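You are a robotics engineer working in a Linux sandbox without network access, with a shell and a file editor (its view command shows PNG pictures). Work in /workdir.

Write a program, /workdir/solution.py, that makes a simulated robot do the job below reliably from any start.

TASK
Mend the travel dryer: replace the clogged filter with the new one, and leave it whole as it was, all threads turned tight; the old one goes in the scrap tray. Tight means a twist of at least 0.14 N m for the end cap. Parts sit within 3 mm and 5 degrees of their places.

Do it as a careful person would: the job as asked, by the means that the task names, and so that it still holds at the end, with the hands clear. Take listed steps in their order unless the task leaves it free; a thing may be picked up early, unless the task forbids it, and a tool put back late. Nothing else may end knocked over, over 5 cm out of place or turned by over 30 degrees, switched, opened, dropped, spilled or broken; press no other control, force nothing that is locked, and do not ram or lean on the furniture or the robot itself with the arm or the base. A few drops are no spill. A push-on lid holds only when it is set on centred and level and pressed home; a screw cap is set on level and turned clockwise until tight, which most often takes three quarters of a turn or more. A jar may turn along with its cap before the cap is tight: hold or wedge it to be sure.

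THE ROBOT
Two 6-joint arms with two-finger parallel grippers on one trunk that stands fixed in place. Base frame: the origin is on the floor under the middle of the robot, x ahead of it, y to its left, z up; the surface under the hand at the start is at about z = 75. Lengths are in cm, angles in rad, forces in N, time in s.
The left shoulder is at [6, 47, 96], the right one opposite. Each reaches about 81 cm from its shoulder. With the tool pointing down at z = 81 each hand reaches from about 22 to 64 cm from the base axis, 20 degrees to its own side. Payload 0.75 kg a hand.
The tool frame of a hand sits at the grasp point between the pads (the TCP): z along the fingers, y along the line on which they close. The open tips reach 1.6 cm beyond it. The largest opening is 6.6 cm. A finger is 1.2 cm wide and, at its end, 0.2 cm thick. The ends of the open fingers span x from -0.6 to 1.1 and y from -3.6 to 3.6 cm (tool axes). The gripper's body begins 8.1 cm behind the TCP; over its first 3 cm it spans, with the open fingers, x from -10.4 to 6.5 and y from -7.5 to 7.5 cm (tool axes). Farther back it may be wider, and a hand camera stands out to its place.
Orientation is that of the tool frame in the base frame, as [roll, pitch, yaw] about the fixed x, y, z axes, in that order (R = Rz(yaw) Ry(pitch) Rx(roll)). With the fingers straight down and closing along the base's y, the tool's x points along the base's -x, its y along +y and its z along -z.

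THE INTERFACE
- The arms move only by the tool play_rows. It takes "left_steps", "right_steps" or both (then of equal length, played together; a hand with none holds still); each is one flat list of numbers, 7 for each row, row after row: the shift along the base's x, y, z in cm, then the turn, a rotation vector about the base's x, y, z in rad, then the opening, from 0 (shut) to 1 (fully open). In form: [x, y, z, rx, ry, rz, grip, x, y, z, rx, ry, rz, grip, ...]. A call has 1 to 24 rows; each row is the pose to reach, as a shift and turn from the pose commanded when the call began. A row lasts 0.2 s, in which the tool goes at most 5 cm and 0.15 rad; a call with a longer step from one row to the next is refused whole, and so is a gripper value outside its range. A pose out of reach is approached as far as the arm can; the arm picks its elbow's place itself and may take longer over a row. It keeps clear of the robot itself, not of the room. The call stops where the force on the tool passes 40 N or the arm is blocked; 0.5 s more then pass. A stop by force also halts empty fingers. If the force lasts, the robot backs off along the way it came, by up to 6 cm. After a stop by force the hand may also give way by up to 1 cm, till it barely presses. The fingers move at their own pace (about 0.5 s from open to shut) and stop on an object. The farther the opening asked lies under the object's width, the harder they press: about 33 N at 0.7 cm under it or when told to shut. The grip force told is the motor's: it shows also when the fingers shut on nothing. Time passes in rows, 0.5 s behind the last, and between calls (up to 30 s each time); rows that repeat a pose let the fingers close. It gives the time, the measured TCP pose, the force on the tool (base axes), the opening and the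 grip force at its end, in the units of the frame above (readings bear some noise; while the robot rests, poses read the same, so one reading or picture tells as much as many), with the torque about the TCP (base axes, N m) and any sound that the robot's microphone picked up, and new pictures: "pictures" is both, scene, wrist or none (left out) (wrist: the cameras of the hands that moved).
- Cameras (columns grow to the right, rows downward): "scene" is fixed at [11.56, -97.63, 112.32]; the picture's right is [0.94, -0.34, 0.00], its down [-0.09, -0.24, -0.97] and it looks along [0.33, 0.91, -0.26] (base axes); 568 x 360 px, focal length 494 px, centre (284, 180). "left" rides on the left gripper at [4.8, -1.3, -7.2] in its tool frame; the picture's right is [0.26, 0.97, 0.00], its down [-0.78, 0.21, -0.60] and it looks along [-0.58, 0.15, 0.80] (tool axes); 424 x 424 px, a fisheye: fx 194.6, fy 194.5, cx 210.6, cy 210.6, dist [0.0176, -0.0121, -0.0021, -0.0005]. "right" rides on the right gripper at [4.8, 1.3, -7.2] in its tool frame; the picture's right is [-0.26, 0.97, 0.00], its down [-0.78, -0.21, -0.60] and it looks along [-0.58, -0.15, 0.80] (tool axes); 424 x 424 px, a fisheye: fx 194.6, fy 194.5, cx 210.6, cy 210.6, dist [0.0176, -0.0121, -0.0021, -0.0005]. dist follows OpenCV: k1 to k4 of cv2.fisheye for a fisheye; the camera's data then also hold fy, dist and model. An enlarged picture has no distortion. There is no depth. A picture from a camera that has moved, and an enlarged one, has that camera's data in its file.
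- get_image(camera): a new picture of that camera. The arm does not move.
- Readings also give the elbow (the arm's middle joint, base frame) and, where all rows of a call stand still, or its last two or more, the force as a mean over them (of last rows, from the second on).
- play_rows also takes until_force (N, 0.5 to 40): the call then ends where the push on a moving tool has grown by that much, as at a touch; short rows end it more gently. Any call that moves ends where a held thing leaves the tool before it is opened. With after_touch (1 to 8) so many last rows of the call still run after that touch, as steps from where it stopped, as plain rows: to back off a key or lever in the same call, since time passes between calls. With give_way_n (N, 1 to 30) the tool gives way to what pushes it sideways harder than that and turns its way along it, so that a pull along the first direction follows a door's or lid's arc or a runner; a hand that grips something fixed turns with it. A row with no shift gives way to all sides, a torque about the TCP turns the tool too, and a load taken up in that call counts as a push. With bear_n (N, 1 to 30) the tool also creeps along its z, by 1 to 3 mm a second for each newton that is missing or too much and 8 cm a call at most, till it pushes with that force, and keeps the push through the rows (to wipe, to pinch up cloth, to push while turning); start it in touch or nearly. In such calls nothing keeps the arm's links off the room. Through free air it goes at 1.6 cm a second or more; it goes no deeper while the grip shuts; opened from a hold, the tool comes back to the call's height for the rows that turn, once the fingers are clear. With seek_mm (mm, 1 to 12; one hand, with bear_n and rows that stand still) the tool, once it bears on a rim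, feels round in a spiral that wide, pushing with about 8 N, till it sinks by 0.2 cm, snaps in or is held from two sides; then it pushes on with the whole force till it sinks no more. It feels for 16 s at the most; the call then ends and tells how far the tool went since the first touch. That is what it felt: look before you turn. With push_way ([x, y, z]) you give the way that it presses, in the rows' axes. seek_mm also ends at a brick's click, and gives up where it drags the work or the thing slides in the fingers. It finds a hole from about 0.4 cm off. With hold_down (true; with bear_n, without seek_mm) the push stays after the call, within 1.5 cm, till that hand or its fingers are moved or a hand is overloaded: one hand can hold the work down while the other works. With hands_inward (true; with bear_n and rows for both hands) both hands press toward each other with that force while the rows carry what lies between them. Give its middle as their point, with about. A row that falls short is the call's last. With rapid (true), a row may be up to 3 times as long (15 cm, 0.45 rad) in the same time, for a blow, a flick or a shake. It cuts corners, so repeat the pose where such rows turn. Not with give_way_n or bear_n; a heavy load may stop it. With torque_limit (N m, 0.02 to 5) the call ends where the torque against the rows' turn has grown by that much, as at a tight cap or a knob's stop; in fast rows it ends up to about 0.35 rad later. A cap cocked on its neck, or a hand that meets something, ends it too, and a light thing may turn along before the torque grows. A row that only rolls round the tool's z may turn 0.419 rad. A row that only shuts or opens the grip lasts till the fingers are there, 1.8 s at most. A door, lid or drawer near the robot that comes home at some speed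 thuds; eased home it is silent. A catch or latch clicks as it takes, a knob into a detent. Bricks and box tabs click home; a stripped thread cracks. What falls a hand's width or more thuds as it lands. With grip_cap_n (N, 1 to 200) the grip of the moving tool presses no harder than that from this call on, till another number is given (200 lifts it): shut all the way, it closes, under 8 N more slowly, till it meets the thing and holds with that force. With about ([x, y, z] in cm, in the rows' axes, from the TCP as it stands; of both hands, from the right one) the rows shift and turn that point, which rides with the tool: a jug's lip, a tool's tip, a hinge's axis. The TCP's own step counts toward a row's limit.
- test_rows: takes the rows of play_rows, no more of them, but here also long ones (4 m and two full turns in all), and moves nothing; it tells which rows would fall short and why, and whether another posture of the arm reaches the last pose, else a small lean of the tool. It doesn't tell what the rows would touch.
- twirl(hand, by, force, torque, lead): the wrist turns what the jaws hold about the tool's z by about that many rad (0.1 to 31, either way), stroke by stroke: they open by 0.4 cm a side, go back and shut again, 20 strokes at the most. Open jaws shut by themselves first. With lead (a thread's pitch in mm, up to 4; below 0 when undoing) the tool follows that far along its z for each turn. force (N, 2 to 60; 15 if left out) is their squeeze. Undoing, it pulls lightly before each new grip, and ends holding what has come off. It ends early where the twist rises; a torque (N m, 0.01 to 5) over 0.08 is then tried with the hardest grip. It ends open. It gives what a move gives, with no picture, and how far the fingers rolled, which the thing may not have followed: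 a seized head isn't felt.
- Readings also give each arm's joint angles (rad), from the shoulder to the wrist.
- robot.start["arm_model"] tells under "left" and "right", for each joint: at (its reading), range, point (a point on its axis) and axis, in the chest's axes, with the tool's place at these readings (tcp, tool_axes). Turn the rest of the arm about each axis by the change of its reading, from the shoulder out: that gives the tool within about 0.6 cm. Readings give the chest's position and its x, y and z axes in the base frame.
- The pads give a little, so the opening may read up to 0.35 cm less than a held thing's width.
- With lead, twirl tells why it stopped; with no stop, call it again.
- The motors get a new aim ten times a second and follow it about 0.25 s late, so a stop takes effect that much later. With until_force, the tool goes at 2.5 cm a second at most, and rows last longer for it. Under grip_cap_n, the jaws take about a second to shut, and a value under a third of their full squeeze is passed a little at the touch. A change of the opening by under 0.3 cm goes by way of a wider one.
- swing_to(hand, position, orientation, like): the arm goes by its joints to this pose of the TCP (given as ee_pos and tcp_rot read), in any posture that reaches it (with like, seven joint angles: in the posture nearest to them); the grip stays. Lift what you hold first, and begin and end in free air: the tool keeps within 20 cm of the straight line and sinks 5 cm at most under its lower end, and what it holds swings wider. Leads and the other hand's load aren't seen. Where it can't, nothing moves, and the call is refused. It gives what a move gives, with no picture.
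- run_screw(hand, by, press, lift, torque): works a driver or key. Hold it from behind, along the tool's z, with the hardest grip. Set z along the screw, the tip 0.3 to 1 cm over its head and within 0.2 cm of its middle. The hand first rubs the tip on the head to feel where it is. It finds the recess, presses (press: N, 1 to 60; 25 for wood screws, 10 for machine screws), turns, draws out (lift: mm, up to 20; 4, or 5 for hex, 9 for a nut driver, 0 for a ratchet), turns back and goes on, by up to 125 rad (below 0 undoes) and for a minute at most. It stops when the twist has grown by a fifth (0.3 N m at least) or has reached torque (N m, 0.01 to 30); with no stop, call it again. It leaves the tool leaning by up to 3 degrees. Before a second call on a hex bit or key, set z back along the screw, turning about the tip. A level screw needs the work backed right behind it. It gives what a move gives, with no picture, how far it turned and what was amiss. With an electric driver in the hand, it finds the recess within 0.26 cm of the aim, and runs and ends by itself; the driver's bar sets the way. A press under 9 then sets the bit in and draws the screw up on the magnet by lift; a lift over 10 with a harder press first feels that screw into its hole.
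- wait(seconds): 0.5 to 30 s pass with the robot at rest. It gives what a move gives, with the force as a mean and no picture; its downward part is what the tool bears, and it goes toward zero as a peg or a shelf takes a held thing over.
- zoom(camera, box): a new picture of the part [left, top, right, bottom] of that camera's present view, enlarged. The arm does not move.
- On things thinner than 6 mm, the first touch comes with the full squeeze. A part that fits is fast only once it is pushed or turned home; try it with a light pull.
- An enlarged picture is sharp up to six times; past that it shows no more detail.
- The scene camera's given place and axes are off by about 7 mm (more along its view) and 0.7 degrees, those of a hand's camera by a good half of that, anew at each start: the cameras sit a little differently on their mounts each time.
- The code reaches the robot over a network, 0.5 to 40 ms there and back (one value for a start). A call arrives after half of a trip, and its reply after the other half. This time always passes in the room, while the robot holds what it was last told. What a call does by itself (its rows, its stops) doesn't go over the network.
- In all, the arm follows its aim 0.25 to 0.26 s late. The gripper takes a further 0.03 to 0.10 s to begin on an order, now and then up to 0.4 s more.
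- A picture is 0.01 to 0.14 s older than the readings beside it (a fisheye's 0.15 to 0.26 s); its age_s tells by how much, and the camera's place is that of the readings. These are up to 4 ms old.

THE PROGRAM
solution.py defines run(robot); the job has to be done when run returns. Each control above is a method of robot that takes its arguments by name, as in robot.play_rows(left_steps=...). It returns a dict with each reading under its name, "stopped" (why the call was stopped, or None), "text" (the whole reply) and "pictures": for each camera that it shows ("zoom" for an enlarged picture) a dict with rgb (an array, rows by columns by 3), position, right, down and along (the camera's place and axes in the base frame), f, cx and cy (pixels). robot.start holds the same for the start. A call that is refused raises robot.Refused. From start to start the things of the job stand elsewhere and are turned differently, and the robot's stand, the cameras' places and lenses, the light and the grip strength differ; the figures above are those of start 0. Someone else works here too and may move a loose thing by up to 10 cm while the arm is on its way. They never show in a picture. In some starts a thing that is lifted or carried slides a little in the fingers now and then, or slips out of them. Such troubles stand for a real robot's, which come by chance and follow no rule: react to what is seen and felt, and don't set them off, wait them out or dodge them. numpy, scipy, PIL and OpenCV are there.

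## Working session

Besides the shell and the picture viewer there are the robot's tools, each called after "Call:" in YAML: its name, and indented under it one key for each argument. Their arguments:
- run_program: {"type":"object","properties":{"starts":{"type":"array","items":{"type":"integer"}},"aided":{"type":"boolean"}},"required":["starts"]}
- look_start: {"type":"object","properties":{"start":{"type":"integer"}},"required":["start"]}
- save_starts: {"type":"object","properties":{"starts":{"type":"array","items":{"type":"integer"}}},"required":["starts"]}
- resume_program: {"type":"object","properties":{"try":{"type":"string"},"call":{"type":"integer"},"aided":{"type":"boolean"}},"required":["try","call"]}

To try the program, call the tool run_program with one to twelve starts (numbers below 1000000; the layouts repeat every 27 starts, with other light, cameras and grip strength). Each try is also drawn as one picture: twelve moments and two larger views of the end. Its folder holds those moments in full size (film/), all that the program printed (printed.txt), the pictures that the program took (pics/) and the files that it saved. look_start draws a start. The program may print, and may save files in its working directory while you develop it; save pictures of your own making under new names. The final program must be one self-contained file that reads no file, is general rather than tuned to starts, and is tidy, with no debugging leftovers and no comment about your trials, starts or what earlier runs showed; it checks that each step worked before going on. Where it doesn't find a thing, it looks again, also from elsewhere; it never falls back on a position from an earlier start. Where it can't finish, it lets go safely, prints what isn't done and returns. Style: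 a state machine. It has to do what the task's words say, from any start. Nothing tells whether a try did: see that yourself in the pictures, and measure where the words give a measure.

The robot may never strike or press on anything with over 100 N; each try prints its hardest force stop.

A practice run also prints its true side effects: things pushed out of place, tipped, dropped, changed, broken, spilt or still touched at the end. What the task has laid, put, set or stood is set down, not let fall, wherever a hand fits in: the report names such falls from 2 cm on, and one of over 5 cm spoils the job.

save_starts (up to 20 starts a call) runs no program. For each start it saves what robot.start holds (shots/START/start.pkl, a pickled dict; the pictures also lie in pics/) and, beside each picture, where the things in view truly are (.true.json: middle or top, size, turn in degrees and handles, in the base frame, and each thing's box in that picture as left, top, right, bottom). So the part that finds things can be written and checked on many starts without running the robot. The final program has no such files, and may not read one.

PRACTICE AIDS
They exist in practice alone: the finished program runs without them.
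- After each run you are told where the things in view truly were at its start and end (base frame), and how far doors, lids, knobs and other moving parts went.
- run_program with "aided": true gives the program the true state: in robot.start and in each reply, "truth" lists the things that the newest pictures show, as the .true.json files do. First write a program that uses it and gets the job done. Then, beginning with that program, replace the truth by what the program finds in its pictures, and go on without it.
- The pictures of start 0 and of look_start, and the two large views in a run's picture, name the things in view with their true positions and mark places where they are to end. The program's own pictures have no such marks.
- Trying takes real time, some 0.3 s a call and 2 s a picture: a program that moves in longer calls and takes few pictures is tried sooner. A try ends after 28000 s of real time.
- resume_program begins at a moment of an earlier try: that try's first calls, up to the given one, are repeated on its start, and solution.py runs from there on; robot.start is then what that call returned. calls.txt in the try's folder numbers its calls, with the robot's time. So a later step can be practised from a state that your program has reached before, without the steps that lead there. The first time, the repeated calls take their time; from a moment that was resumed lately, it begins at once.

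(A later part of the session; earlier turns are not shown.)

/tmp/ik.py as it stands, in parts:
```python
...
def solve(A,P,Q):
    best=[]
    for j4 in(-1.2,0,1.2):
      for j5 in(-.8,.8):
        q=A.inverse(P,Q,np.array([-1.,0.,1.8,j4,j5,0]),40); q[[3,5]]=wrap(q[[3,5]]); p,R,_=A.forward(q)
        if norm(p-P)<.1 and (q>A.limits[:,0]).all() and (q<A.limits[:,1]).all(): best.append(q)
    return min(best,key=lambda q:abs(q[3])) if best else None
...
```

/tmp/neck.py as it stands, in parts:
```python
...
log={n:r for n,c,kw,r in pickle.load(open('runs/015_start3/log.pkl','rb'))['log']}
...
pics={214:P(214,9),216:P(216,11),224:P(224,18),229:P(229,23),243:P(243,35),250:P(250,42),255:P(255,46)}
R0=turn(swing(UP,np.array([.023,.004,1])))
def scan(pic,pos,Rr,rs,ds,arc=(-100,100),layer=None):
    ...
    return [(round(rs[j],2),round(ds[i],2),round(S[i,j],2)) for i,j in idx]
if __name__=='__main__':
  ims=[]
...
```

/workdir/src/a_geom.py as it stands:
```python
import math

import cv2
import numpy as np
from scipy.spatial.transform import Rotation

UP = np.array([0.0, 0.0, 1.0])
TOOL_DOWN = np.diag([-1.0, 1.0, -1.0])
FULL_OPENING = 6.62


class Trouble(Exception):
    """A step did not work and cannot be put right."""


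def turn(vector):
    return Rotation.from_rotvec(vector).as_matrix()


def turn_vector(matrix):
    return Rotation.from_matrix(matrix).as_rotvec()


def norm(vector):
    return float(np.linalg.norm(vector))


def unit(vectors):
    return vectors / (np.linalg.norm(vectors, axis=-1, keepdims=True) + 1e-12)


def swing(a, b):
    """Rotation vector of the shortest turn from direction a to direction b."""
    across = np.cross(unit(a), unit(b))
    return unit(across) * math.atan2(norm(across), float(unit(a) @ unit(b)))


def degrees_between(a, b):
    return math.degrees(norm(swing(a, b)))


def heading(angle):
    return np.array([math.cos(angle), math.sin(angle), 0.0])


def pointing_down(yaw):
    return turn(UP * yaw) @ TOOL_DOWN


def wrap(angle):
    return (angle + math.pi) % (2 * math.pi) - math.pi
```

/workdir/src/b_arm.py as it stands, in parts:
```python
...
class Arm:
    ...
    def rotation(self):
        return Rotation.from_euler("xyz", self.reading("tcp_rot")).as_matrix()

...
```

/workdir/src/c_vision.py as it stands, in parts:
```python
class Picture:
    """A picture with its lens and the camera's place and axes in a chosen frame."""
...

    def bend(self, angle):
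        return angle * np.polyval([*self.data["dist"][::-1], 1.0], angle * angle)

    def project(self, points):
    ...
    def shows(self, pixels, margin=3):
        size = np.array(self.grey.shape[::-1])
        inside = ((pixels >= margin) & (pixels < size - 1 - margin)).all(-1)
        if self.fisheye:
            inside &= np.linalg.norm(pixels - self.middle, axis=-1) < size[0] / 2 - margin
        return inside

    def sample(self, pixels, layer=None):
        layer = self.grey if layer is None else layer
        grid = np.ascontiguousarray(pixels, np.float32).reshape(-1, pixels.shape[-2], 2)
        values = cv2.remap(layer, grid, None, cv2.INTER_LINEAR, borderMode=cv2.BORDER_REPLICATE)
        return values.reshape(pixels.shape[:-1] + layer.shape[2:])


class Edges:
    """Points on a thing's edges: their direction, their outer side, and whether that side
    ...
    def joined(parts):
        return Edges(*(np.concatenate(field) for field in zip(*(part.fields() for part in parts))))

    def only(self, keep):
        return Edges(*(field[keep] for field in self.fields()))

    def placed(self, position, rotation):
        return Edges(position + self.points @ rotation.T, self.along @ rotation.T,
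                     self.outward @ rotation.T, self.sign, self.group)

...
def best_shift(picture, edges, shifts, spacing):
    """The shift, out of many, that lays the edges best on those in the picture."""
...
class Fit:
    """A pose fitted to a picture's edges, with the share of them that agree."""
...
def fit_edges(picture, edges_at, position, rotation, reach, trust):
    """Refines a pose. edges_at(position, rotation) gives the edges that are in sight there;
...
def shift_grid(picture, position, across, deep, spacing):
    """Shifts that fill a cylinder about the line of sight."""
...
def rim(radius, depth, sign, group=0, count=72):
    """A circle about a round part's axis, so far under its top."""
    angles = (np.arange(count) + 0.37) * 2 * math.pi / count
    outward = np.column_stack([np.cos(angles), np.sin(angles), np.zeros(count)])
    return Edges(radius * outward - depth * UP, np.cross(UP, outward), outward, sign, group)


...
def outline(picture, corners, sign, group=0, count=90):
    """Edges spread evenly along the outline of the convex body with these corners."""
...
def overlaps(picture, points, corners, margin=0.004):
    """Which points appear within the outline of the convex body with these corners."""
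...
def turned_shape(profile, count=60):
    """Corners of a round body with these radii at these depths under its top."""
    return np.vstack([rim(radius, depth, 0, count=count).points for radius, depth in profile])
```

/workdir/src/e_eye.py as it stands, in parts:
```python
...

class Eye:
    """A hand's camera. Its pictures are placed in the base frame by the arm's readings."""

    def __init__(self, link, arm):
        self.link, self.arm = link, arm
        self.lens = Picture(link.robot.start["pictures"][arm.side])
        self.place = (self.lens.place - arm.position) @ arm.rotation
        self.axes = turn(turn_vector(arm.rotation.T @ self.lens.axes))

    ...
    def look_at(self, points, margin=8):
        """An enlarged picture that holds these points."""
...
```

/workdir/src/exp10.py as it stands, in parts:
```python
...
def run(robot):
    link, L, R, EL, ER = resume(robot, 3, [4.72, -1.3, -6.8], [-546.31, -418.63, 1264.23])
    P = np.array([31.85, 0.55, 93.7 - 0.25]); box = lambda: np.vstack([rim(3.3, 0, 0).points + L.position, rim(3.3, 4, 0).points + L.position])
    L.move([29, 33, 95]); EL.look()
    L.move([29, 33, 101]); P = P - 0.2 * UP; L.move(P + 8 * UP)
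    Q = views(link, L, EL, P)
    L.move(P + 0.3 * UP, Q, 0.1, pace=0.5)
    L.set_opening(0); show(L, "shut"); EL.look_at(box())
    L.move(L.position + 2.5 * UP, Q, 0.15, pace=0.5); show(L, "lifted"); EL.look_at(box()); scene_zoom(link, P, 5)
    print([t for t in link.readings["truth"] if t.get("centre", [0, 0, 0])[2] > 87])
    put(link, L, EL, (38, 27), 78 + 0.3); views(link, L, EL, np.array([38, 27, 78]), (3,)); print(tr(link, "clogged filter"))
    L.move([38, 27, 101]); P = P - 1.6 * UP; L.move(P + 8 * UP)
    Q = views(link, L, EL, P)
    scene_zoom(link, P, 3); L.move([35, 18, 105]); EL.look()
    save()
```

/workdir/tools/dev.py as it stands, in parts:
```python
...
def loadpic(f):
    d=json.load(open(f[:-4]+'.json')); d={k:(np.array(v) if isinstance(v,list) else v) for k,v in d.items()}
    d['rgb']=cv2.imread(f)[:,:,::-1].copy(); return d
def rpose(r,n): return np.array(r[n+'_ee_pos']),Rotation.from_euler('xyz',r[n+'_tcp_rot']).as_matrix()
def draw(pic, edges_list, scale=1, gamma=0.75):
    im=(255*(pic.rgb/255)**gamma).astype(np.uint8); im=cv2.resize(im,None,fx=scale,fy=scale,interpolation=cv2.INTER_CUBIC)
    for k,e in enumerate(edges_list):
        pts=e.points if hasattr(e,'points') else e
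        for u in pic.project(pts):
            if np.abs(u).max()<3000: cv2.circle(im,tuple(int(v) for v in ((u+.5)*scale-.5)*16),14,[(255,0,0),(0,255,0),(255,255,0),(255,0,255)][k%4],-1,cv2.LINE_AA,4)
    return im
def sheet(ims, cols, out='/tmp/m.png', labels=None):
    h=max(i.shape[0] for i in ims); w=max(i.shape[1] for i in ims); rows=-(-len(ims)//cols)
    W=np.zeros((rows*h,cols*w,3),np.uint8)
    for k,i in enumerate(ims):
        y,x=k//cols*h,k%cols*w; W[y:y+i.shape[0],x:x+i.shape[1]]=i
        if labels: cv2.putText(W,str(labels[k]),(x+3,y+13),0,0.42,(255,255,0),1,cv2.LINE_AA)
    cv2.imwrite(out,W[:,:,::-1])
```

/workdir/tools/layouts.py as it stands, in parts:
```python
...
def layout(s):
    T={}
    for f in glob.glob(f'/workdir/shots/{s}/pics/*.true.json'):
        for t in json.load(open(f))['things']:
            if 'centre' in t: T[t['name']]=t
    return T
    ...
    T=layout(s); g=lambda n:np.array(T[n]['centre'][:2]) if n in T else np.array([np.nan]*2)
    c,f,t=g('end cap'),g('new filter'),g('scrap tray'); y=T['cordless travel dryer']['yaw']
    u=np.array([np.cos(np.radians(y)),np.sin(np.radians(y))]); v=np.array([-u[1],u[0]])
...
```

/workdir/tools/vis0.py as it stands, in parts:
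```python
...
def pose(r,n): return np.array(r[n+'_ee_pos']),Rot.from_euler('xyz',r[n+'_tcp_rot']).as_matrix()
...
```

View /tmp/m.png

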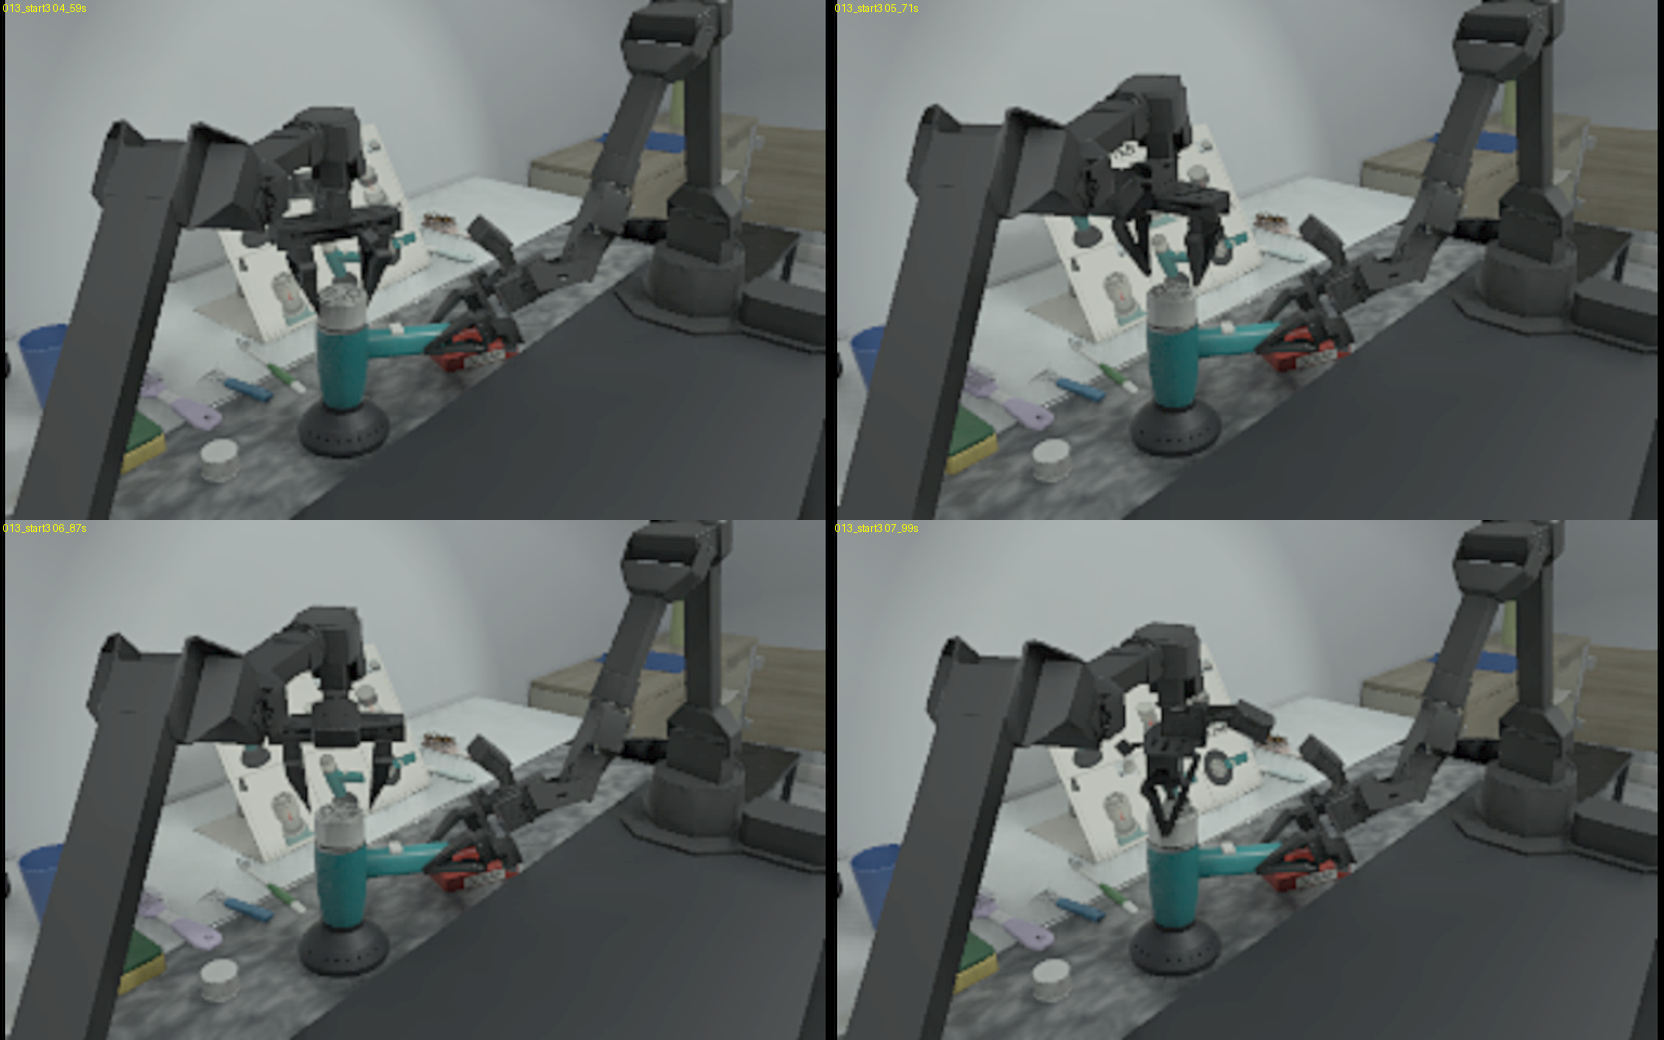

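```bash
cd /workdir; python3 - <<'EOF'
s=open('src/a_geom.py').read()
s=s.replace('import math\n','import copy\nimport math\n').replace('FULL_OPENING = 6.62\n','LEVEL = np.eye(3)\nFULL_OPENING = 6.62\nTABLE = 75.0\n')
s=s.replace('''def pointing_down(yaw):
    return turn(UP * yaw) @ TOOL_DOWN
''','''def bearing(vector):
    return math.atan2(vector[1], vector[0])


def at_height(point, height):
    return np.array([point[0], point[1], height])


def apart(a, b):
    """Distance as seen from above."""
    return norm(np.subtract(a[:2], b[:2]))


def pointing(yaw, lean=0.0):
    """A tool that points down and leans out toward yaw, with its camera behind it."""
    return turn(UP * yaw) @ turn([0, -lean, 0]) @ TOOL_DOWN
''')
open('src/a_geom.py','w').write(s)
s=open('src/c_vision.py').read()
s=s.replace('''    def bend(self, angle):''','''    def tinted(self, colour):
        """The same view, bright where it is teal or red and dark elsewhere."""
        red, green, blue = np.moveaxis(cv2.GaussianBlur(self.rgb, (0, 0), 0.8), 2, 0)
        cool = np.maximum(green, blue)
        tint = (np.minimum(green, blue) - red) / (cool + 8) if colour == "teal" else (red - cool) / (red + 8)
        picture = copy.copy(self)
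        picture.grey = (40 + 200 * np.clip(tint, 0, 1)).astype(np.float32)
        return picture

    def bend(self, angle):''')
s+='''def level_grid(middle, extent, per_cm):
    ticks = np.arange(-round(extent * per_cm), round(extent * per_cm) + 1) / per_cm
    return np.stack(np.meshgrid(ticks + middle[0], ticks + middle[1], [middle[2]]), -1)[:, :, 0]


def find_circles(picture, middle, extent, radius, count=4):
    """Middles of the clearest level circles of this radius near a point, with their clearness."""
    per_cm = min(12.0, 0.8 * picture.focal[0] / (picture.place[2] - middle[2]))
    grid = level_grid(middle, extent + radius + 0.5, per_cm)
    pixels = picture.project(grid)
    blur = max(0.1, 0.4 * picture.focal[0] / norm(middle - picture.place) / per_cm)
    flat = np.log(picture.sample(pixels, cv2.GaussianBlur(picture.grey, (0, 0), blur)) + 15)
    slope = (cv2.Sobel(flat, -1, 1, 0) + 1j * cv2.Sobel(flat, -1, 0, 1)) * picture.shows(pixels) / 8
    grain = slope ** 2 / (np.abs(slope) ** 2 + 0.012 ** 2)
    ticks = np.arange(-int(1.2 * radius * per_cm) - 2, int(1.2 * radius * per_cm) + 3)
    spokes = ticks[None, :] + 1j * ticks[:, None] + 1e-6
    scores = []
    for size in (0.94, 1.0, 1.06):
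        ring = np.exp(-0.5 * ((np.abs(spokes) - size * radius * per_cm) / 0.7) ** 2)
        kernel = ring / ring.sum() * (spokes / np.abs(spokes)) ** 2
        scores.append(sum(cv2.filter2D(np.float32(part(grain)), -1, np.float32(part(kernel)),
                                       borderType=cv2.BORDER_CONSTANT) for part in (np.real, np.imag)))
    score = np.max(scores, 0) * (np.linalg.norm(grid - middle, axis=-1) <= extent)
    found = []
    for _ in range(count):
        best = np.unravel_index(score.argmax(), score.shape)
        found.append((grid[best], float(score[best])))
        score[np.linalg.norm(grid - grid[best], axis=-1) < 0.6 * radius] = -1
    return found


'''
open('src/c_vision.py','w').write(s)
EOF
cat > src/d_things.py <<'EOF'
def facing(picture, edges, least):
    """The edges whose outer side is turned toward the camera."""
    return edges.only((unit(picture.place - edges.points) * edges.outward).sum(1) > least)


def uncovered(picture, edges, *bodies):
    for corners in bodies:
        edges = edges.only(~overlaps(picture, edges.points, corners))
    return edges


class Thing:
    """Something to be seen. Its corners and edges are given about its own origin and axes."""

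    colour = None
    corners = None

    def corners_at(self, position, rotation=LEVEL):
        return position + self.corners @ rotation.T

    def edges(self, picture, position, rotation):
        raise NotImplementedError


class Part(Thing):
    """A round part, with its origin in the middle of its top.

    seat: how far its top lies over the dryer's neck when it is in place.
    bite: how far the fingertips reach down its side.  squeeze: the grip's force on it.
    """

    def __init__(self, name, radius, height, chamfer, seat, bite, squeeze):
        self.name, self.radius, self.height = name, radius, height
        self.seat, self.bite, self.squeeze = seat, bite, squeeze
        self.corners = turned_shape([(radius - chamfer, 0), (radius, chamfer), (radius, height)])


class Filter(Part):
    DISC = turned_shape([(2.06, 0), (2.1, 0.04), (2.1, 0.26)])

    def __init__(self, name):
        super().__init__(name, 2.1, 3.0, 0.04, seat=1.6, bite=1.25, squeeze=15)

    def edges(self, picture, position, rotation):
        return outline(picture, position + self.DISC @ rotation.T, 0)


class Cage(Part):
    def __init__(self):
        super().__init__("mesh cage", 2.4, 1.9, 0.1, seat=1.9, bite=1.45, squeeze=15)

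    def edges(self, picture, position, rotation):
        return Edges.joined([outline(picture, self.corners_at(position, rotation), 0),
                             facing(picture, rim(2.3, 0, 0, 1).placed(position, rotation), -0.3),
                             facing(picture, rim(2.4, 0.11, 0, 2).placed(position, rotation), 0.05)])


class Cap(Part):
    SLOTS = Edges.joined([rim(radius + side * 0.105, 0, side, count=60)
                          for radius in (0.814, 1.267, 1.72, 2.174) for side in (-1, 1)])

    def __init__(self):
        super().__init__("end cap", 2.95, 3.4, 0.25, seat=2.4, bite=2.4, squeeze=200)

    def edges(self, picture, position, rotation):
        return self.SLOTS.placed(position, rotation)


class Bore(Thing):
    """The mouth of the empty neck."""

    name, radius, seat = "empty neck", 2.15, 0.0
    corners = turned_shape([(3.0, 0)])

    def edges(self, picture, position, rotation):
        return rim(self.radius, 0, 1).placed(position, rotation)


def handle_shape():
    angles = np.linspace(0, 2 * math.pi, 32, endpoint=False)
    section = np.column_stack([np.cos(angles), np.sin(angles)])
    section /= (np.abs(section) ** 2.6).sum(1, keepdims=True) ** (1 / 2.6)
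    return np.vstack([np.column_stack([np.full(32, out), section * [1.55 - inset, 1.7 - inset] - [0, 4.65]])
                      for out, inset in ((2.6, 0), (13.4, 0), (13.6, 0.2))])


class Dryer(Thing):
    """The teal body, with its origin on top of the neck and its x along the handle."""

    name, colour, height = "dryer", "teal", 16.8
    HANDLE = handle_shape()
    BARREL = turned_shape([(3.0, 1.45), (3.15, 3.0), (3.15, 6.5), (2.85, 9.0), (2.45, 11.8)], 40)
    TOP = turned_shape([(2.95, -2.4), (3.0, 1.45)], 24)
    corners = np.vstack([HANDLE, BARREL])

    def edges(self, picture, position, rotation):
        handle, barrel, top = (position + body @ rotation.T for body in (self.HANDLE, self.BARREL, self.TOP))
        return Edges.joined([uncovered(picture, outline(picture, handle, -1, 0, 70), barrel, top),
                             uncovered(picture, outline(picture, barrel, -1, 1, 70), handle, top)])

    def guesses(self, picture, count=3):
        """The upright poses that lay its body best on what is teal in the picture."""
        teal = cv2.GaussianBlur(np.float32(picture.tinted("teal").grey > 85), (0, 0), 1.5)
        places = level_grid([34, 5, TABLE + self.height], 32, 1.0).reshape(-1, 3)
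        places = places[(places[:, 0] > 15) & (places[:, 0] < 52)]
        toward = unit((picture.place - places) * [1, 1, 0])

        def teal_at(*points):
            pixels = picture.project(np.stack(points, 1))
            return (picture.sample(pixels, teal) * picture.shows(pixels)).sum(1)

        barrel = teal_at(*(places + 2.2 * toward - depth * UP for depth in (3, 6, 9))) - 2 * teal_at(places)
        places, barrel = places[barrel > -0.5], barrel[barrel > -0.5]
        yaws = np.radians(np.arange(0, 360, 8))
        inside = np.array([[out, 0, -4.65] for out in (4.3, 8.5, 10, 11.5, 12.7)])
        outside = np.array([[out, side, -4.65] for out, side in ((9, 3.2), (9, -3.2), (12, 3.2), (12, -3.2), (15.5, 0))])
        scores = np.column_stack([barrel + teal_at(*(places + point for point in inside @ turn(UP * yaw).T))
                                  - teal_at(*(places + point for point in outside @ turn(UP * yaw).T)) for yaw in yaws])
        for _ in range(count):
            place, yaw = np.unravel_index(scores.argmax(), scores.shape)
            if scores[place, yaw] > 3.5:
                yield places[place], turn(UP * yaws[yaw])
            scores[np.linalg.norm(places - places[place], axis=1) < 2] = 0


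class Tray(Thing):
    """The red tray, with its origin in the middle of its floor and its x along its length."""

    name, colour, height = "scrap tray", "red", 0.4
    corners = np.vstack([rim(1.2, depth, 0, count=24).points + [x * (5.3 - inset), y * (3.8 - inset), 0]
                         for x in (-1, 1) for y in (-1, 1) for depth, inset in ((-2.4, 0), (0.4, 0.4))])

    def edges(self, picture, position, rotation):
        return outline(picture, self.corners_at(position, rotation), -1)

    def guesses(self, picture):
        """The poses of red patches of its size."""
        grid = level_grid([35, -18, TABLE + 1.8], 32, 4)
        pixels = picture.project(grid)
        red = (picture.sample(pixels, picture.tinted("red").grey) > 110) & picture.shows(pixels) & (grid[..., 0] < 62)
        count, labels = cv2.connectedComponents(np.uint8(red))
        for label in range(1, count):
            middle, (length, width), angle = cv2.minAreaRect(np.float32(grid[labels == label][:, :2]))
            if 70 < length * width < 260:
                yield at_height(middle, TABLE + self.height), turn(UP * math.radians(angle + 90 * (width > length)))


CAP, CAGE, OLD_FILTER, NEW_FILTER = Cap(), Cage(), Filter("clogged filter"), Filter("new filter")
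BORE, DRYER, TRAY = Bore(), Dryer(), Tray()


def measure(picture, thing, position, rotation, across, trust, covers=()):
    """Fits a thing that lies within `across` of a pose; `covers` are bodies that may hide it."""
    picture = picture.tinted(thing.colour) if thing.colour else picture

    def edges_at(position, rotation):
        edges = uncovered(picture, thing.edges(picture, position, rotation), *covers)
        return edges.only(picture.shows(picture.project(edges.points)))

    spacing = max(0.1, across / 9)
    edges = edges_at(position, rotation)
    if len(edges.sign) < 12:
        return Fit(position, rotation)
    if across:
        position = position + best_shift(picture, edges, shift_grid(picture, position, across, across, spacing), spacing)
    return fit_edges(picture, edges_at, position, rotation, 1.5 * spacing, trust)


EOF
cat > /tmp/wide.py <<'EOF'
exec(open('/workdir/tools/dev.py').read())
sys.path.insert(0,'/workdir/tools'); from layouts import layout
import time
for s in range(27):
    T=layout(s); c=np.array(T['end cap']['centre'])-[0,0,.7]; yaw=math.radians(T['end cap']['yaw']); out=f'{s:2d}'
    for side in('left','right'):
        pic=Picture(loadpic(f'shots/{s}/pics/000_{side}.png')); t=time.time()
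        fits=[measure(pic,DRYER,p,R,1.0,[1,1,1,.02,.02,.15]) for p,R in DRYER.guesses(pic)]
        if fits:
            f=max(fits,key=lambda f:f.share); out+=f' | dryer {(f.position-c).round(1)} {math.degrees(wrap(bearing(f.rotation[:,0])-yaw)):.0f} {f.share:.2f}'
        else: out+=' | dryer -'
        if side=='right':
            fits=[measure(pic,TRAY,p,R,1.0,[1,1,.7,.01,.01,.15]) for p,R in TRAY.guesses(pic)]
            tc=np.array(T['scrap tray']['centre'])-UP if 'scrap tray' in T else 0
            out+=''.join(f' | tray {(f.position-tc).round(1)} {f.share:.2f}' for f in fits)
        else:
            fc=np.array(T['new filter']['centre'])+1.5*UP
            cs=find_circles(pic,np.array([34,18,78.]),28,2.1); out+=' | filt '+' '.join(f'{apart(p,fc):.1f}:{sc:.2f}' for p,sc in cs[:2])
    print(out)
EOF
time python3 /tmp/wide.py
```

```text
 0 | dryer [ 0.8 -1.4 -0.5] 1 0.68 | filt 1.4:0.97 26.5:0.59 | dryer [-0.2 -1.4 -0.8] 1 0.85 | tray [-1.  -1.6  0.7] 0.79
 1 | dryer [ 0.4 -0.3 -0.5] 2 0.75 | filt 0.7:0.95 27.2:0.68 | dryer [ 0.4  0.6 -1.1] -1 0.75 | tray [-0.8  1.2 -0.5] 0.89
 2 | dryer [-0.6  0.5  1.2] 0 0.64 | filt 0.7:0.98 32.5:0.60 | dryer [ 1.   0.1 -1. ] 0 0.90 | tray [ 1.   0.3 -0.1] 0.69
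 3 | dryer [-0.7  0.6  0.6] 2 0.82 | filt 1.1:0.97 23.7:0.62 | dryer [ 1.8 -0.1  0.3] -3 0.72 | tray [ 2.   0.4 -0.1] 0.87
 4 | dryer [ 1.2  0.4 -0.3] 6 0.76 | filt 0.8:0.98 18.5:0.75 | dryer [-3.1  1.2  0.9] 8 0.73 | tray [-0.1  4.  -0.8] 0.70
 5 | dryer [ 1.2  3.5 -0.6] -3 0.75 | filt 4.2:0.96 13.4:0.55 | dryer [-0.2 -0.   0.6] -4 0.75 | tray [-2.5  0.8  0.5] 0.84
 6 | dryer [-0.6 -2.7  1.2] -1 0.75 | filt 3.6:0.98 31.0:0.76 | dryer [ 0.3  0.8 -0.9] -0 0.84 | tray [-0.7  1.7 -0.3] 0.77
 7 | dryer [ 1.6  0.7 -0.5] -2 0.76 | filt 2.5:0.97 18.9:0.57 | dryer [ 0.8  0.1 -0.8] -2 0.81 | tray [-0.6  0.5  0.2] 0.92
 8 | dryer [-0.7 -0.9  1.3] 4 0.87 | filt 2.4:0.97 23.1:0.56 | dryer [ 1.1  0.4 -2.1] 5 0.79 | tray [2.3 0.7 0.4] 0.72
 9 | dryer [-0.1  0.6 -0.7] -0 0.78 | filt 0.6:0.97 15.5:0.71 | dryer - | tray [ 47.1 -11.   74. ] 0.69
10 | dryer [-2.7 -1.2  1. ] -0 0.80 | filt 3.5:0.96 33.9:0.62 | dryer - | tray [ 0.1 -4.3 -0.5] 0.18
11 | dryer [ 0.1  1.  -0.5] -3 0.70 | filt 1.2:0.97 28.6:0.60 | dryer [-2.3  2.2  1.1] -2 0.65 | tray [-3.5  1.5  1.3] 0.76
12 | dryer [-5.2 -3.6 -1.2] 143 0.33 | filt 0.8:0.97 19.7:0.77 | dryer [ 1.  -2.  -2.2] 2 0.85 | tray [ 0.3 -1.8  1.1] 0.80
13 | dryer [ 1.   3.  -0.4] 4 0.77 | filt 2.5:0.97 12.4:0.59 | dryer -
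14 | dryer [-0.7  0.4  2. ] 5 0.53 | filt 1.4:0.97 39.6:0.60 | dryer [0.7 0.  0. ] -0 0.72 | tray [ 0.9 -0.2  1. ] 0.73
15 | dryer [-0.4 -1.4  0.6] 2 0.57 | filt 1.5:0.97 24.2:0.60 | dryer [ 0.1 -1.2 -1.5] 3 0.82 | tray [ 0.8 -1.1  0.6] 0.94
16 | dryer [-1.4  0.3  0.1] 1 0.73 | filt 1.1:0.97 34.0:0.63 | dryer - | tray [ 2.1  1.1 -0.3] 0.17
17 | dryer [-0.9  1.1 -0.2] -5 0.86 | filt 1.0:0.97 40.7:0.58 | dryer -
18 | dryer [-1.  -0.3  0.8] -2 0.87 | filt 1.5:0.97 26.2:0.67 | dryer [ 1.2 -1.2 -1. ] -0 0.90 | tray [ 0.4 -0.9  0.4] 0.83
19 | dryer [-0.3 -0.9 -0.2] 2 0.66 | filt 1.2:0.98 22.1:0.74 | dryer [ 0.3  0.8 -1.3] 2 0.73 | tray [ 0.5  1.  -1.5] 0.77
20 | dryer [ 0.5  3.5 -1.9] -5 0.62 | filt 4.2:0.99 30.8:0.70 | dryer [-1.5  0.1 -0.7] 5 0.77 | tray [-0.3  0.9 -0.1] 0.83
21 | dryer [ 0.5  1.6 -2. ] 0 0.80 | filt 2.1:0.97 17.9:0.70 | dryer [ 0.9 -2.5 -1.9] 1 0.81 | tray [ 0.7 -2.5  2.1] 0.88
22 | dryer [-1.3 -2.4  1.4] 3 0.58 | filt 4.0:0.97 35.3:0.57 | dryer [ 0.9  1.2 -1. ] 1 0.58 | tray [0.8 1.7 1.2] 0.96
23 | dryer [-1.5  1.3  0.5] -1 0.77 | filt 2.1:0.98 25.1:0.54 | dryer [-0.2  1.3  0.3] 2 0.91 | tray [0.9 2.2 0.3] 0.82
24 | dryer [-0.6 -1.3 -0.2] 177 0.45 | filt 1.7:0.96 11.1:0.58 | dryer [-1.5  1.   1.2] 1 0.81 | tray [-1.5  1.8 -0.2] 0.84
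25 | dryer [ 0.8 -0.3 -0.5] -2 0.74 | filt 0.6:0.98 38.8:0.56 | dryer [ 1.9 -0.9 -2.5] -1 0.78 | tray [ 0.9 -0.9 -0.2] 0.76
26 | dryer [1.3 1.6 0.5] -3 0.80 | filt 2.7:0.97 8.9:0.56 | dryer [ 1.  -1.7 -1. ] 2 0.68 | tray [ 1.1 -1.4  0.3] 0.77
real	0m55.563s
user	0m52.477s
sys	0m2.422s
```

```bash
cd /workdir; cat > src/b_arm.py <<'EOF'
class Link:
    """The connection to the robot, with its newest readings."""

    def __init__(self, robot):
        self.robot = robot
        self.readings = dict(robot.start)

    def call(self, control, **arguments):
        reply = getattr(self.robot, control)(**arguments)
        self.readings.update(reply)
        return reply


class Arm:
    """One arm. Its moves make up for the play that friction gives each joint, and its
    rotation is the read one times a correction that is learnt from upright things."""

    JOINTS = [0, 1, 3, 4, 5, 6]
    PLAY = np.array([3.5, 8.7, 5.2, 0.6, 0.0, 3.7]) * 1e-3
    HAND_LENGTH = 20.0
    WRIST_REACH = 58.0

    def __init__(self, link, side):
        self.link, self.side = link, side
        model = link.readings["arm_model"][side]
        chest = np.array(link.readings["chest position"])
        chest_axes = np.array(link.readings["chest axes"]).T
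        self.zero = np.array(model["at"])[self.JOINTS]
        self.limits = np.array(model["range"])[self.JOINTS]
        self.points = chest + np.array(model["point"])[self.JOINTS] @ chest_axes.T
        self.axes = unit(np.array(model["axis"])[self.JOINTS] @ chest_axes.T)
        self.tcp = chest + chest_axes @ model["tcp"]
        self.tool_axes = turn(turn_vector(chest_axes @ np.array(model["tool_axes"]).T))
        self.shoulder = self.points[1]
        self.correction = LEVEL
        self.grip = 1.0

    def reading(self, name):
        return np.array(self.link.readings[f"{self.side}_{name}"], float)

    @property
    def position(self):
        return self.reading("ee_pos")

    @property
    def rotation(self):
        return self.correction @ Rotation.from_euler("xyz", self.reading("tcp_rot")).as_matrix()

    @property
    def angles(self):
        return self.reading("joint angles")[self.JOINTS]

    @property
    def opening(self):
        return float(self.reading("gripper_width"))

    def forward(self, angles):
        """Position, rotation and Jacobian of the tool at these joint angles."""
        rotation, shift, axes, points = LEVEL, np.zeros(3), [], []
        for axis, point, joint in zip(self.axes, self.points, turn(self.axes * (angles - self.zero)[:, None])):
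            axes.append(rotation @ axis)
            points.append(rotation @ point + shift)
            shift = shift + rotation @ (point - joint @ point)
            rotation = rotation @ joint
        position = rotation @ self.tcp + shift
        jacobian = np.vstack([np.cross(axes, position - points).T, self.correction @ np.transpose(axes)])
        return position, self.correction @ rotation @ self.tool_axes, jacobian

    def inverse(self, position, rotation, angles, rounds=4):
        weight = np.array([0.03, 0.03, 0.03, 1, 1, 1])
        for _ in range(rounds):
            here, turned, jacobian = self.forward(angles)
            error = np.r_[position - here, turn_vector(rotation @ turned.T)] * weight
            jacobian = jacobian * weight[:, None]
            step = np.linalg.solve(jacobian.T @ jacobian + 1e-4 * np.eye(6), jacobian.T @ error)
            angles = angles + step / max(1.0, abs(step).max() / 0.4)
        return angles

    def posture(self, position, rotation, wrist=(0.0, 1.2)):
        """Joint angles for a pose, sought from these two wrist angles; None if out of reach."""
        if self.stretch(position, rotation) > self.WRIST_REACH + 1.0:
            return None
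        swivel = bearing(position - self.shoulder) - bearing(self.tcp - self.shoulder)
        seed = np.array([self.zero[0] + swivel * self.axes[0, 2], 0.4, 1.6, *wrist, 0.0])
        turned = self.forward(seed)[1]
        seed[5] = turn_vector(rotation @ turned.T) @ self.forward(seed)[2][3:, 5]
        angles = self.inverse(position, rotation, seed, 25)
        angles[[3, 5]] = wrap(angles[[3, 5]])
        allowed = (angles > self.limits[:, 0] + 0.08).all() and (angles < self.limits[:, 1] - 0.08).all()
        return angles if allowed and norm(self.forward(angles)[0] - position) < 0.2 else None

    def stretch(self, position, rotation):
        return norm(position - self.HAND_LENGTH * rotation[:, 2] - self.shoulder)

    def eased(self, position, rotation):
        """The rotation, leaning outward as far as the arm needs to reach the position."""
        step = turn(0.04 * unit(np.cross(position - self.shoulder, UP)))
        for _ in range(20):
            if self.stretch(position, rotation) > self.WRIST_REACH:
                rotation = step @ rotation
        return rotation

    def play(self, rows, **options):
        flat = [float(value) for row in rows for value in (*row[:3], *(row[3:] @ self.correction), self.grip)]
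        return self.link.call("play_rows", **{self.side + "_steps": flat}, **options)

    def stand(self, count, **options):
        return self.play(np.zeros((count, 6)), **options)

    def glide(self, position, rotation, pace=3.0, spin_pace=0.1, **options):
        """One straight move; it ends with each joint in the middle of its play."""
        start, turned = self.position, self.rotation
        shift, spin = position - start, turn_vector(rotation @ turned.T)
        count = min(20, max(1, math.ceil(norm(shift) / pace), math.ceil(norm(spin) / spin_pace)))
        share = min(1.0, 3.8 * count / (norm(shift) + 1e-9), 1.1 * spin_pace * count / (norm(spin) + 1e-9))
        angles, slack, rows = self.inverse(start, turned, self.angles), np.zeros(6), []

        def row(part, lead):
            return np.r_[shift * part + lead[:3], turn_vector(turn(lead[3:]) @ turn(spin * part))]

        for part in np.arange(1, count + 1) * share / count:
            ahead = self.inverse(start + shift * part, turn(spin * part) @ turned, angles, 3)
            slack = np.clip(slack + (ahead - angles) * self.PLAY / 1e-3, -self.PLAY, self.PLAY)
            angles = ahead
            rows.append(row(part, self.forward(ahead)[2] @ slack))
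        return self.play(rows + [rows[-1]] * 3 + [row(share, np.zeros(6))], **options)

    def off(self, position, rotation):
        """How far the tool is from a pose, in cm; a degree counts as a millimetre."""
        return max(norm(position - self.position), 0.1 * math.degrees(norm(turn_vector(rotation @ self.rotation.T))))

    def move(self, position, rotation=None, within=0.5, pace=3.0, tries=4):
        """Moves straight to a pose through free air."""
        rotation = self.rotation if rotation is None else rotation
        for _ in range(tries):
            if self.off(position, rotation) < within or self.glide(position, rotation, pace)["stopped"]:
                break
        if self.off(position, rotation) > within + 1.2:
            raise Trouble(f"the {self.side} hand did not get to {np.round(position)}")

    def roll_to(self, angle):
        """Rolls the tool about its own axis till the last joint stands at this angle."""
        axis, way = self.forward(self.angles)[2][3:, 5], angle - self.angles[5]
        count = math.ceil(abs(way) / 0.38)
        if count:
            self.play([np.r_[0, 0, 0, axis * way * part / count] for part in range(1, count + 1)])

    def swing_to(self, position, rotation, angles):
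        """Goes to a pose by the joints, into the posture that these angles give."""
        orientation = Rotation.from_matrix(self.correction.T @ rotation).as_euler("xyz")
        self.link.call("swing_to", hand=self.side, position=position.tolist(), orientation=orientation.tolist(),
                       like=np.insert(angles, 2, 0.0).tolist())

    def set_opening(self, opening, **options):
        self.grip = float(np.clip(opening / FULL_OPENING, 0, 1))
        return self.stand(3, **options)


EOF
python3 - <<'EOF'
s=open('/workdir/src/e_eye.py').read()
s=s.replace('''class Eye:''','''def finger_shapes(opening):
    """Corners of both fingers, in the tool frame."""
    sections = ((1.8, -0.3, 0.45, 0.0, 0.25), (1.4, -0.45, 0.8, 0.0, 0.4), (-4.0, -2.4, 1.8, 0.0, 2.7))
    corners = np.array([[x, y + opening / 2, z] for z, *xs, inner, outer in sections for x in xs for y in (inner, outer)])
    return [corners, corners * [1, -1, 1]]


class Eye:''')
open('/workdir/src/e_eye.py','w').write(s)
EOF
cat > src/f_hand.py <<'EOF'
class Hand(Arm):
    """An arm with its camera and the part that it holds."""

    BALLS = np.array([[0, 3.6, 0.9, 0.8], [-0.3, 4.2, -1.8, 1.5], [-0.5, 4.8, -5.3, 2.2], [0, 5.3, -9.8, 2.3],
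                      [0, 1.8, -9.8, 2.5], [-8.2, 0.8, -10.2, 2.2], [-4.5, 0, -11.5, 2.0], [4.8, 1.3, -8.2, 1.7],
                      [0, 0, -14.5, 3.0], [0, 0, -19.0, 3.5]])
    BALLS = np.vstack([BALLS, BALLS * [1, -1, 1, 1]])

    def __init__(self, link, side):
        super().__init__(link, side)
        self.eye = Eye(link, self)
        self.rest_position = np.array([30.0, math.copysign(30.0, self.shoulder[1]), 108.0])
        self.load, self.load_position, self.load_rotation = None, None, None

    def play(self, rows, **options):
        reply = super().play(rows, **options)
        if self.load and self.opening < 2 * self.load.radius - 1.0:
            part, self.load = self.load, None
            raise Trouble(f"the {part.name} slipped out of the {self.side} hand")
        return reply

    def balls(self, position, rotation):
        """Middles and radii of balls that fill the hand and its load at this pose."""
        balls = self.BALLS
        if self.load:
            middle = self.load_position - self.load_rotation[:, 2] * self.load.height / 2
            balls = np.vstack([balls, [*middle, self.load.radius]])
        return position + balls[:, :3] @ rotation.T, balls[:, 3]

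    def load_pose(self):
        return self.position + self.rotation @ self.load_position, self.rotation @ self.load_rotation

    def covers(self):
        """The bodies that stand in the camera's way."""
        bodies = [self.position + corners @ self.rotation.T for corners in finger_shapes(self.opening)]
        return bodies + [self.load.corners_at(*self.load_pose())] if self.load else bodies

    def picture_of(self, corners, across):
        scale = self.eye.lens.focal[0] / norm(corners.mean(0) - self.eye.placed(self.eye.lens.data).place)
        return self.eye.look_at(corners, 4 + across * scale)

    def see(self, thing, position, rotation=LEVEL, across=0.6, trust=(1, 1, 1, 0.03, 0.03, 1e-4)):
        """The pose of a thing that is about where it is expected; None if it isn't."""
        picture = self.picture_of(thing.corners_at(position, rotation), across)
        fit = measure(picture, thing, position, rotation, across, trust, self.covers())
        return fit if fit.share > thing.sure else None

    def find(self, thing, position, extent):
        """The pose of an upright round thing within `extent` of a point; None if it isn't there."""
        picture = self.picture_of(thing.corners_at(position), extent)
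        for middle, clearness in find_circles(picture, position, extent, thing.circle, 3):
            if clearness > 0.25:
                fit = measure(picture, thing, middle, LEVEL, 0.3, (1, 1, 1, 0.06, 0.06, 1e-4), self.covers(), deep=1.8)
                if fit.share > thing.sure and degrees_between(fit.axis, UP) < 12:
                    return fit
        return None

    def level_by(self, fit, gain=1.0):
        """Corrects the hand's rotation by a thing that is upright, and returns the thing's position."""
        change = turn(gain * swing(fit.axis, UP))
        self.correction = change @ self.correction
        return self.position + change @ (fit.position - self.position)

    @staticmethod
    def grip_position(part, top, rotation):
        """Where the TCP goes for the fingertips to reach down the part's sides by its bite."""
        down = -rotation[2, 2]
        along = 1.75 - (part.bite / 2 - 0.45 * math.sqrt(max(0.0, 1 - down ** 2))) / down
        return top - UP * part.bite / 2 - along * rotation[:, 2]

    def close_in(self, part, top, rotation):
        """Lowers the open fingers round a part, looking again at each step; returns its top."""
        for height in (part.bite + 0.9, 0.0):
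            for _ in range(3):
                aim = self.grip_position(part, top, rotation) + height * UP
                self.move(aim, rotation, 0.12, pace=0.5 if height == 0 else 1.5, tries=2)
                fit = self.see(part, top)
                if not fit:
                    raise Trouble(f"the {part.name} is not under the {self.side} hand")
                top = self.level_by(fit, 0.6 if height else 0.0)
                miss = self.grip_position(part, top, rotation) + height * UP - self.position
                if norm(miss[:2]) < part.aim and abs(miss[2]) < (0.5 if height else 0.2):
                    break
        return top

    def clasp(self, part, top):
        """Shuts the fingers on a part and notes how it lies in them."""
        self.set_opening(0, grip_cap_n=part.squeeze)
        if abs(self.opening - 2 * part.radius + 0.15) > 0.3:
            raise Trouble(f"the {self.side} hand did not get hold of the {part.name}")
        self.load = part
        self.load_position, self.load_rotation = (top - self.position) @ self.rotation * [1, 0, 1], self.rotation.T

    def check_load(self):
        """Looks how the part lies in the fingers now."""
        part, (position, rotation) = self.load, self.load_pose()
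        picture, fingers = self.picture_of(part.corners_at(position, rotation), 1.0), self.covers()[:2]
        across = turn(swing(self.rotation[:, 1], rotation[:, 1] * 0 + self.rotation[:, 1]))
        fit = measure(picture, part, position, rotation, 0.8, (1, 1, 1, 0.1, 0.1, 1e-4), fingers)
        if fit.share < part.sure:
            return False
        self.load_position = (fit.position - self.position) @ self.rotation
        self.load_rotation = self.rotation.T @ fit.rotation
        return True

    def pose_for_load(self, foot, rotation):
        """The tool's pose, near this rotation, at which its load stands upright on a point."""
        rotation = turn(swing(rotation @ self.load_rotation[:, 2], UP)) @ rotation
        return foot + self.load.height * UP - rotation @ self.load_position, rotation

    def bear_down(self, force, rows=10, **options):
        return self.stand(rows, bear_n=force, push_way=[0, 0, -1], **options)

    def let_go(self):
        """Opens the fingers and lifts them clear of what they held."""
        part, self.load = self.load, None
        self.set_opening(2 * part.radius + 1.8)
        self.move(self.position + (part.bite + 1.2) * UP, None, 0.4, pace=0.8)
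        self.set_opening(FULL_OPENING)


EOF
python3 - <<'EOF'
s=open('/workdir/src/f_hand.py').read()
s=s.replace("        across = turn(swing(self.rotation[:, 1], rotation[:, 1] * 0 + self.rotation[:, 1]))\n","")
open('/workdir/src/f_hand.py','w').write(s)
s=open('/workdir/src/d_things.py').read()
s=s.replace('''    """Something to be seen. Its corners and edges are given about its own origin and axes."""

    colour = None
''','''    """Something to be seen. Its corners and edges are given about its own origin and axes.
    It counts as seen where the share `sure` of its edges is found."""

    sure = 0.5
    colour = None
''')
s=s.replace('''    bite: how far the fingertips reach down its side.  squeeze: the grip's force on it.
    """
''','''    bite: how far the fingertips reach down its side.  squeeze: the grip's force on it.
    aim: how well the fingers must be centred on it.  circle: the radius of its clearest rim.
    """

    aim = 0.2
''').replace('''        self.name, self.radius, self.height = name, radius, height
''','''        self.name, self.radius, self.circle, self.height = name, radius, radius - chamfer / 2, height
''').replace('''class Cap(Part):
''','''class Cap(Part):
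    aim = 0.13
''').replace('''    name, radius, seat = "empty neck", 2.15, 0.0''','''    name, circle, seat = "empty neck", 2.15, 0.0''').replace('rim(self.radius, 0, 1)','rim(self.circle, 0, 1)')
s=s.replace('''def measure(picture, thing, position, rotation, across, trust, covers=()):
    """Fits a thing that lies within `across` of a pose; `covers` are bodies that may hide it."""''','''def measure(picture, thing, position, rotation, across, trust, covers=(), deep=None):
    """Fits a thing that lies within `across` of a pose, and within `deep` along the line of
    sight; `covers` are bodies that may hide it."""''').replace('''    if across:
        position = position + best_shift(picture, edges, shift_grid(picture, position, across, across, spacing), spacing)
''','''    shifts = shift_grid(picture, position, across, across if deep is None else deep, spacing)
    position = position + best_shift(picture, edges, shifts, spacing)
''')
open('/workdir/src/d_things.py','w').write(s)
EOF
cat > /tmp/collar.py <<'EOF'
exec(open('/tmp/neck.py').read().split("if __name__")[0])
ims=[]
for k,thing,pos in ((250,BORE,[31.75,.55,91.5]),(255,BORE,[31.8,.55,91.5]),(214,OLD_FILTER,[31.8,.55,93.1]),(216,OLD_FILTER,[31.8,.55,93.1])):
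    pic=pics[k]; f=measure(pic,thing,np.array(pos),R0,.5,[1,1,1,.05,.05,1e-4]); print(k,f.position,np.degrees(f.axis[:2]),f.share)
    neck=f.position-thing.seat*R0[:,2]; t=pic.tinted('teal')
    rs=np.arange(2.8,3.3,.01); ds=np.arange(1,2,.02)
    S=scan(t,neck,R0,rs,ds,(-75,75)); i,j=np.unravel_index(S.argmax(),S.shape); print('  best',rs[j],ds[i],S.max(),' at r=3.0',ds[S[:,20].argmax()],S[:,20].max(),' r=3.05',ds[S[:,25].argmax()],S[:,25].max(),' r=3.1',ds[S[:,30].argmax()],S[:,30].max())
    Rd=R0@turn(UP*math.radians(-128))
    p,R=rpose(log[{250:42,255:46,214:9,216:11}[k]],'left')
    t.rgb=t.grey[...,None].repeat(3,2)
    ims.append(draw(t,[rim(3.05,1.45,1).placed(neck,R0),DRYER.edges(pic,neck,Rd)],gamma=1))
r=log[50]; p,R=rpose(r,'left'); pic=Picture(loadpic('runs/015_start3/pics/259_left.png'),p+R@place,R@axes)
ims.append(draw(pic,[outline(pic,p+c@R.T,0) for c in finger_shapes(6.56)]))
p,R=rpose(log[23],'left'); pic=pics[229]; ims.append(draw(pic,[outline(pic,p+c@R.T,0) for c in finger_shapes(4.06)]))
sheet(ims,3)
EOF
python3 /tmp/collar.py
```

```text
250 [31.741  0.592 91.478] [1.354 0.284] 0.9166666666666666
  best 3.029999999999995 1.3200000000000003 0.8163477182388306  at r=3.0 1.6200000000000006 0.7448530197143555  r=3.05 1.2400000000000002 0.7912793159484863  r=3.1 1.0 0.4364643692970276
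255 [31.831  0.574 91.454] [1.363 0.384] 0.9027777777777778
  best 3.029999999999995 1.2800000000000002 0.7789587378501892  at r=3.0 1.4200000000000004 0.7109691500663757  r=3.05 1.2400000000000002 0.7287670969963074  r=3.1 1.0 0.40248337388038635
214 [31.748  0.501 93.141] [1.259 0.33 ] 0.8888888888888888
  best 3.029999999999995 1.4800000000000004 0.7593304514884949  at r=3.0 1.8200000000000007 0.7101825475692749  r=3.05 1.4800000000000004 0.7121061086654663  r=3.1 1.0 0.4618527293205261
216 [31.825  0.549 93.056] [0.873 0.016] 0.8555555555555555
  best 3.019999999999995 1.5600000000000005 0.6715580224990845  at r=3.0 1.6400000000000006 0.6569125652313232  r=3.05 1.2000000000000002 0.6289899945259094  r=3.1 1.0 0.4356979429721832
```

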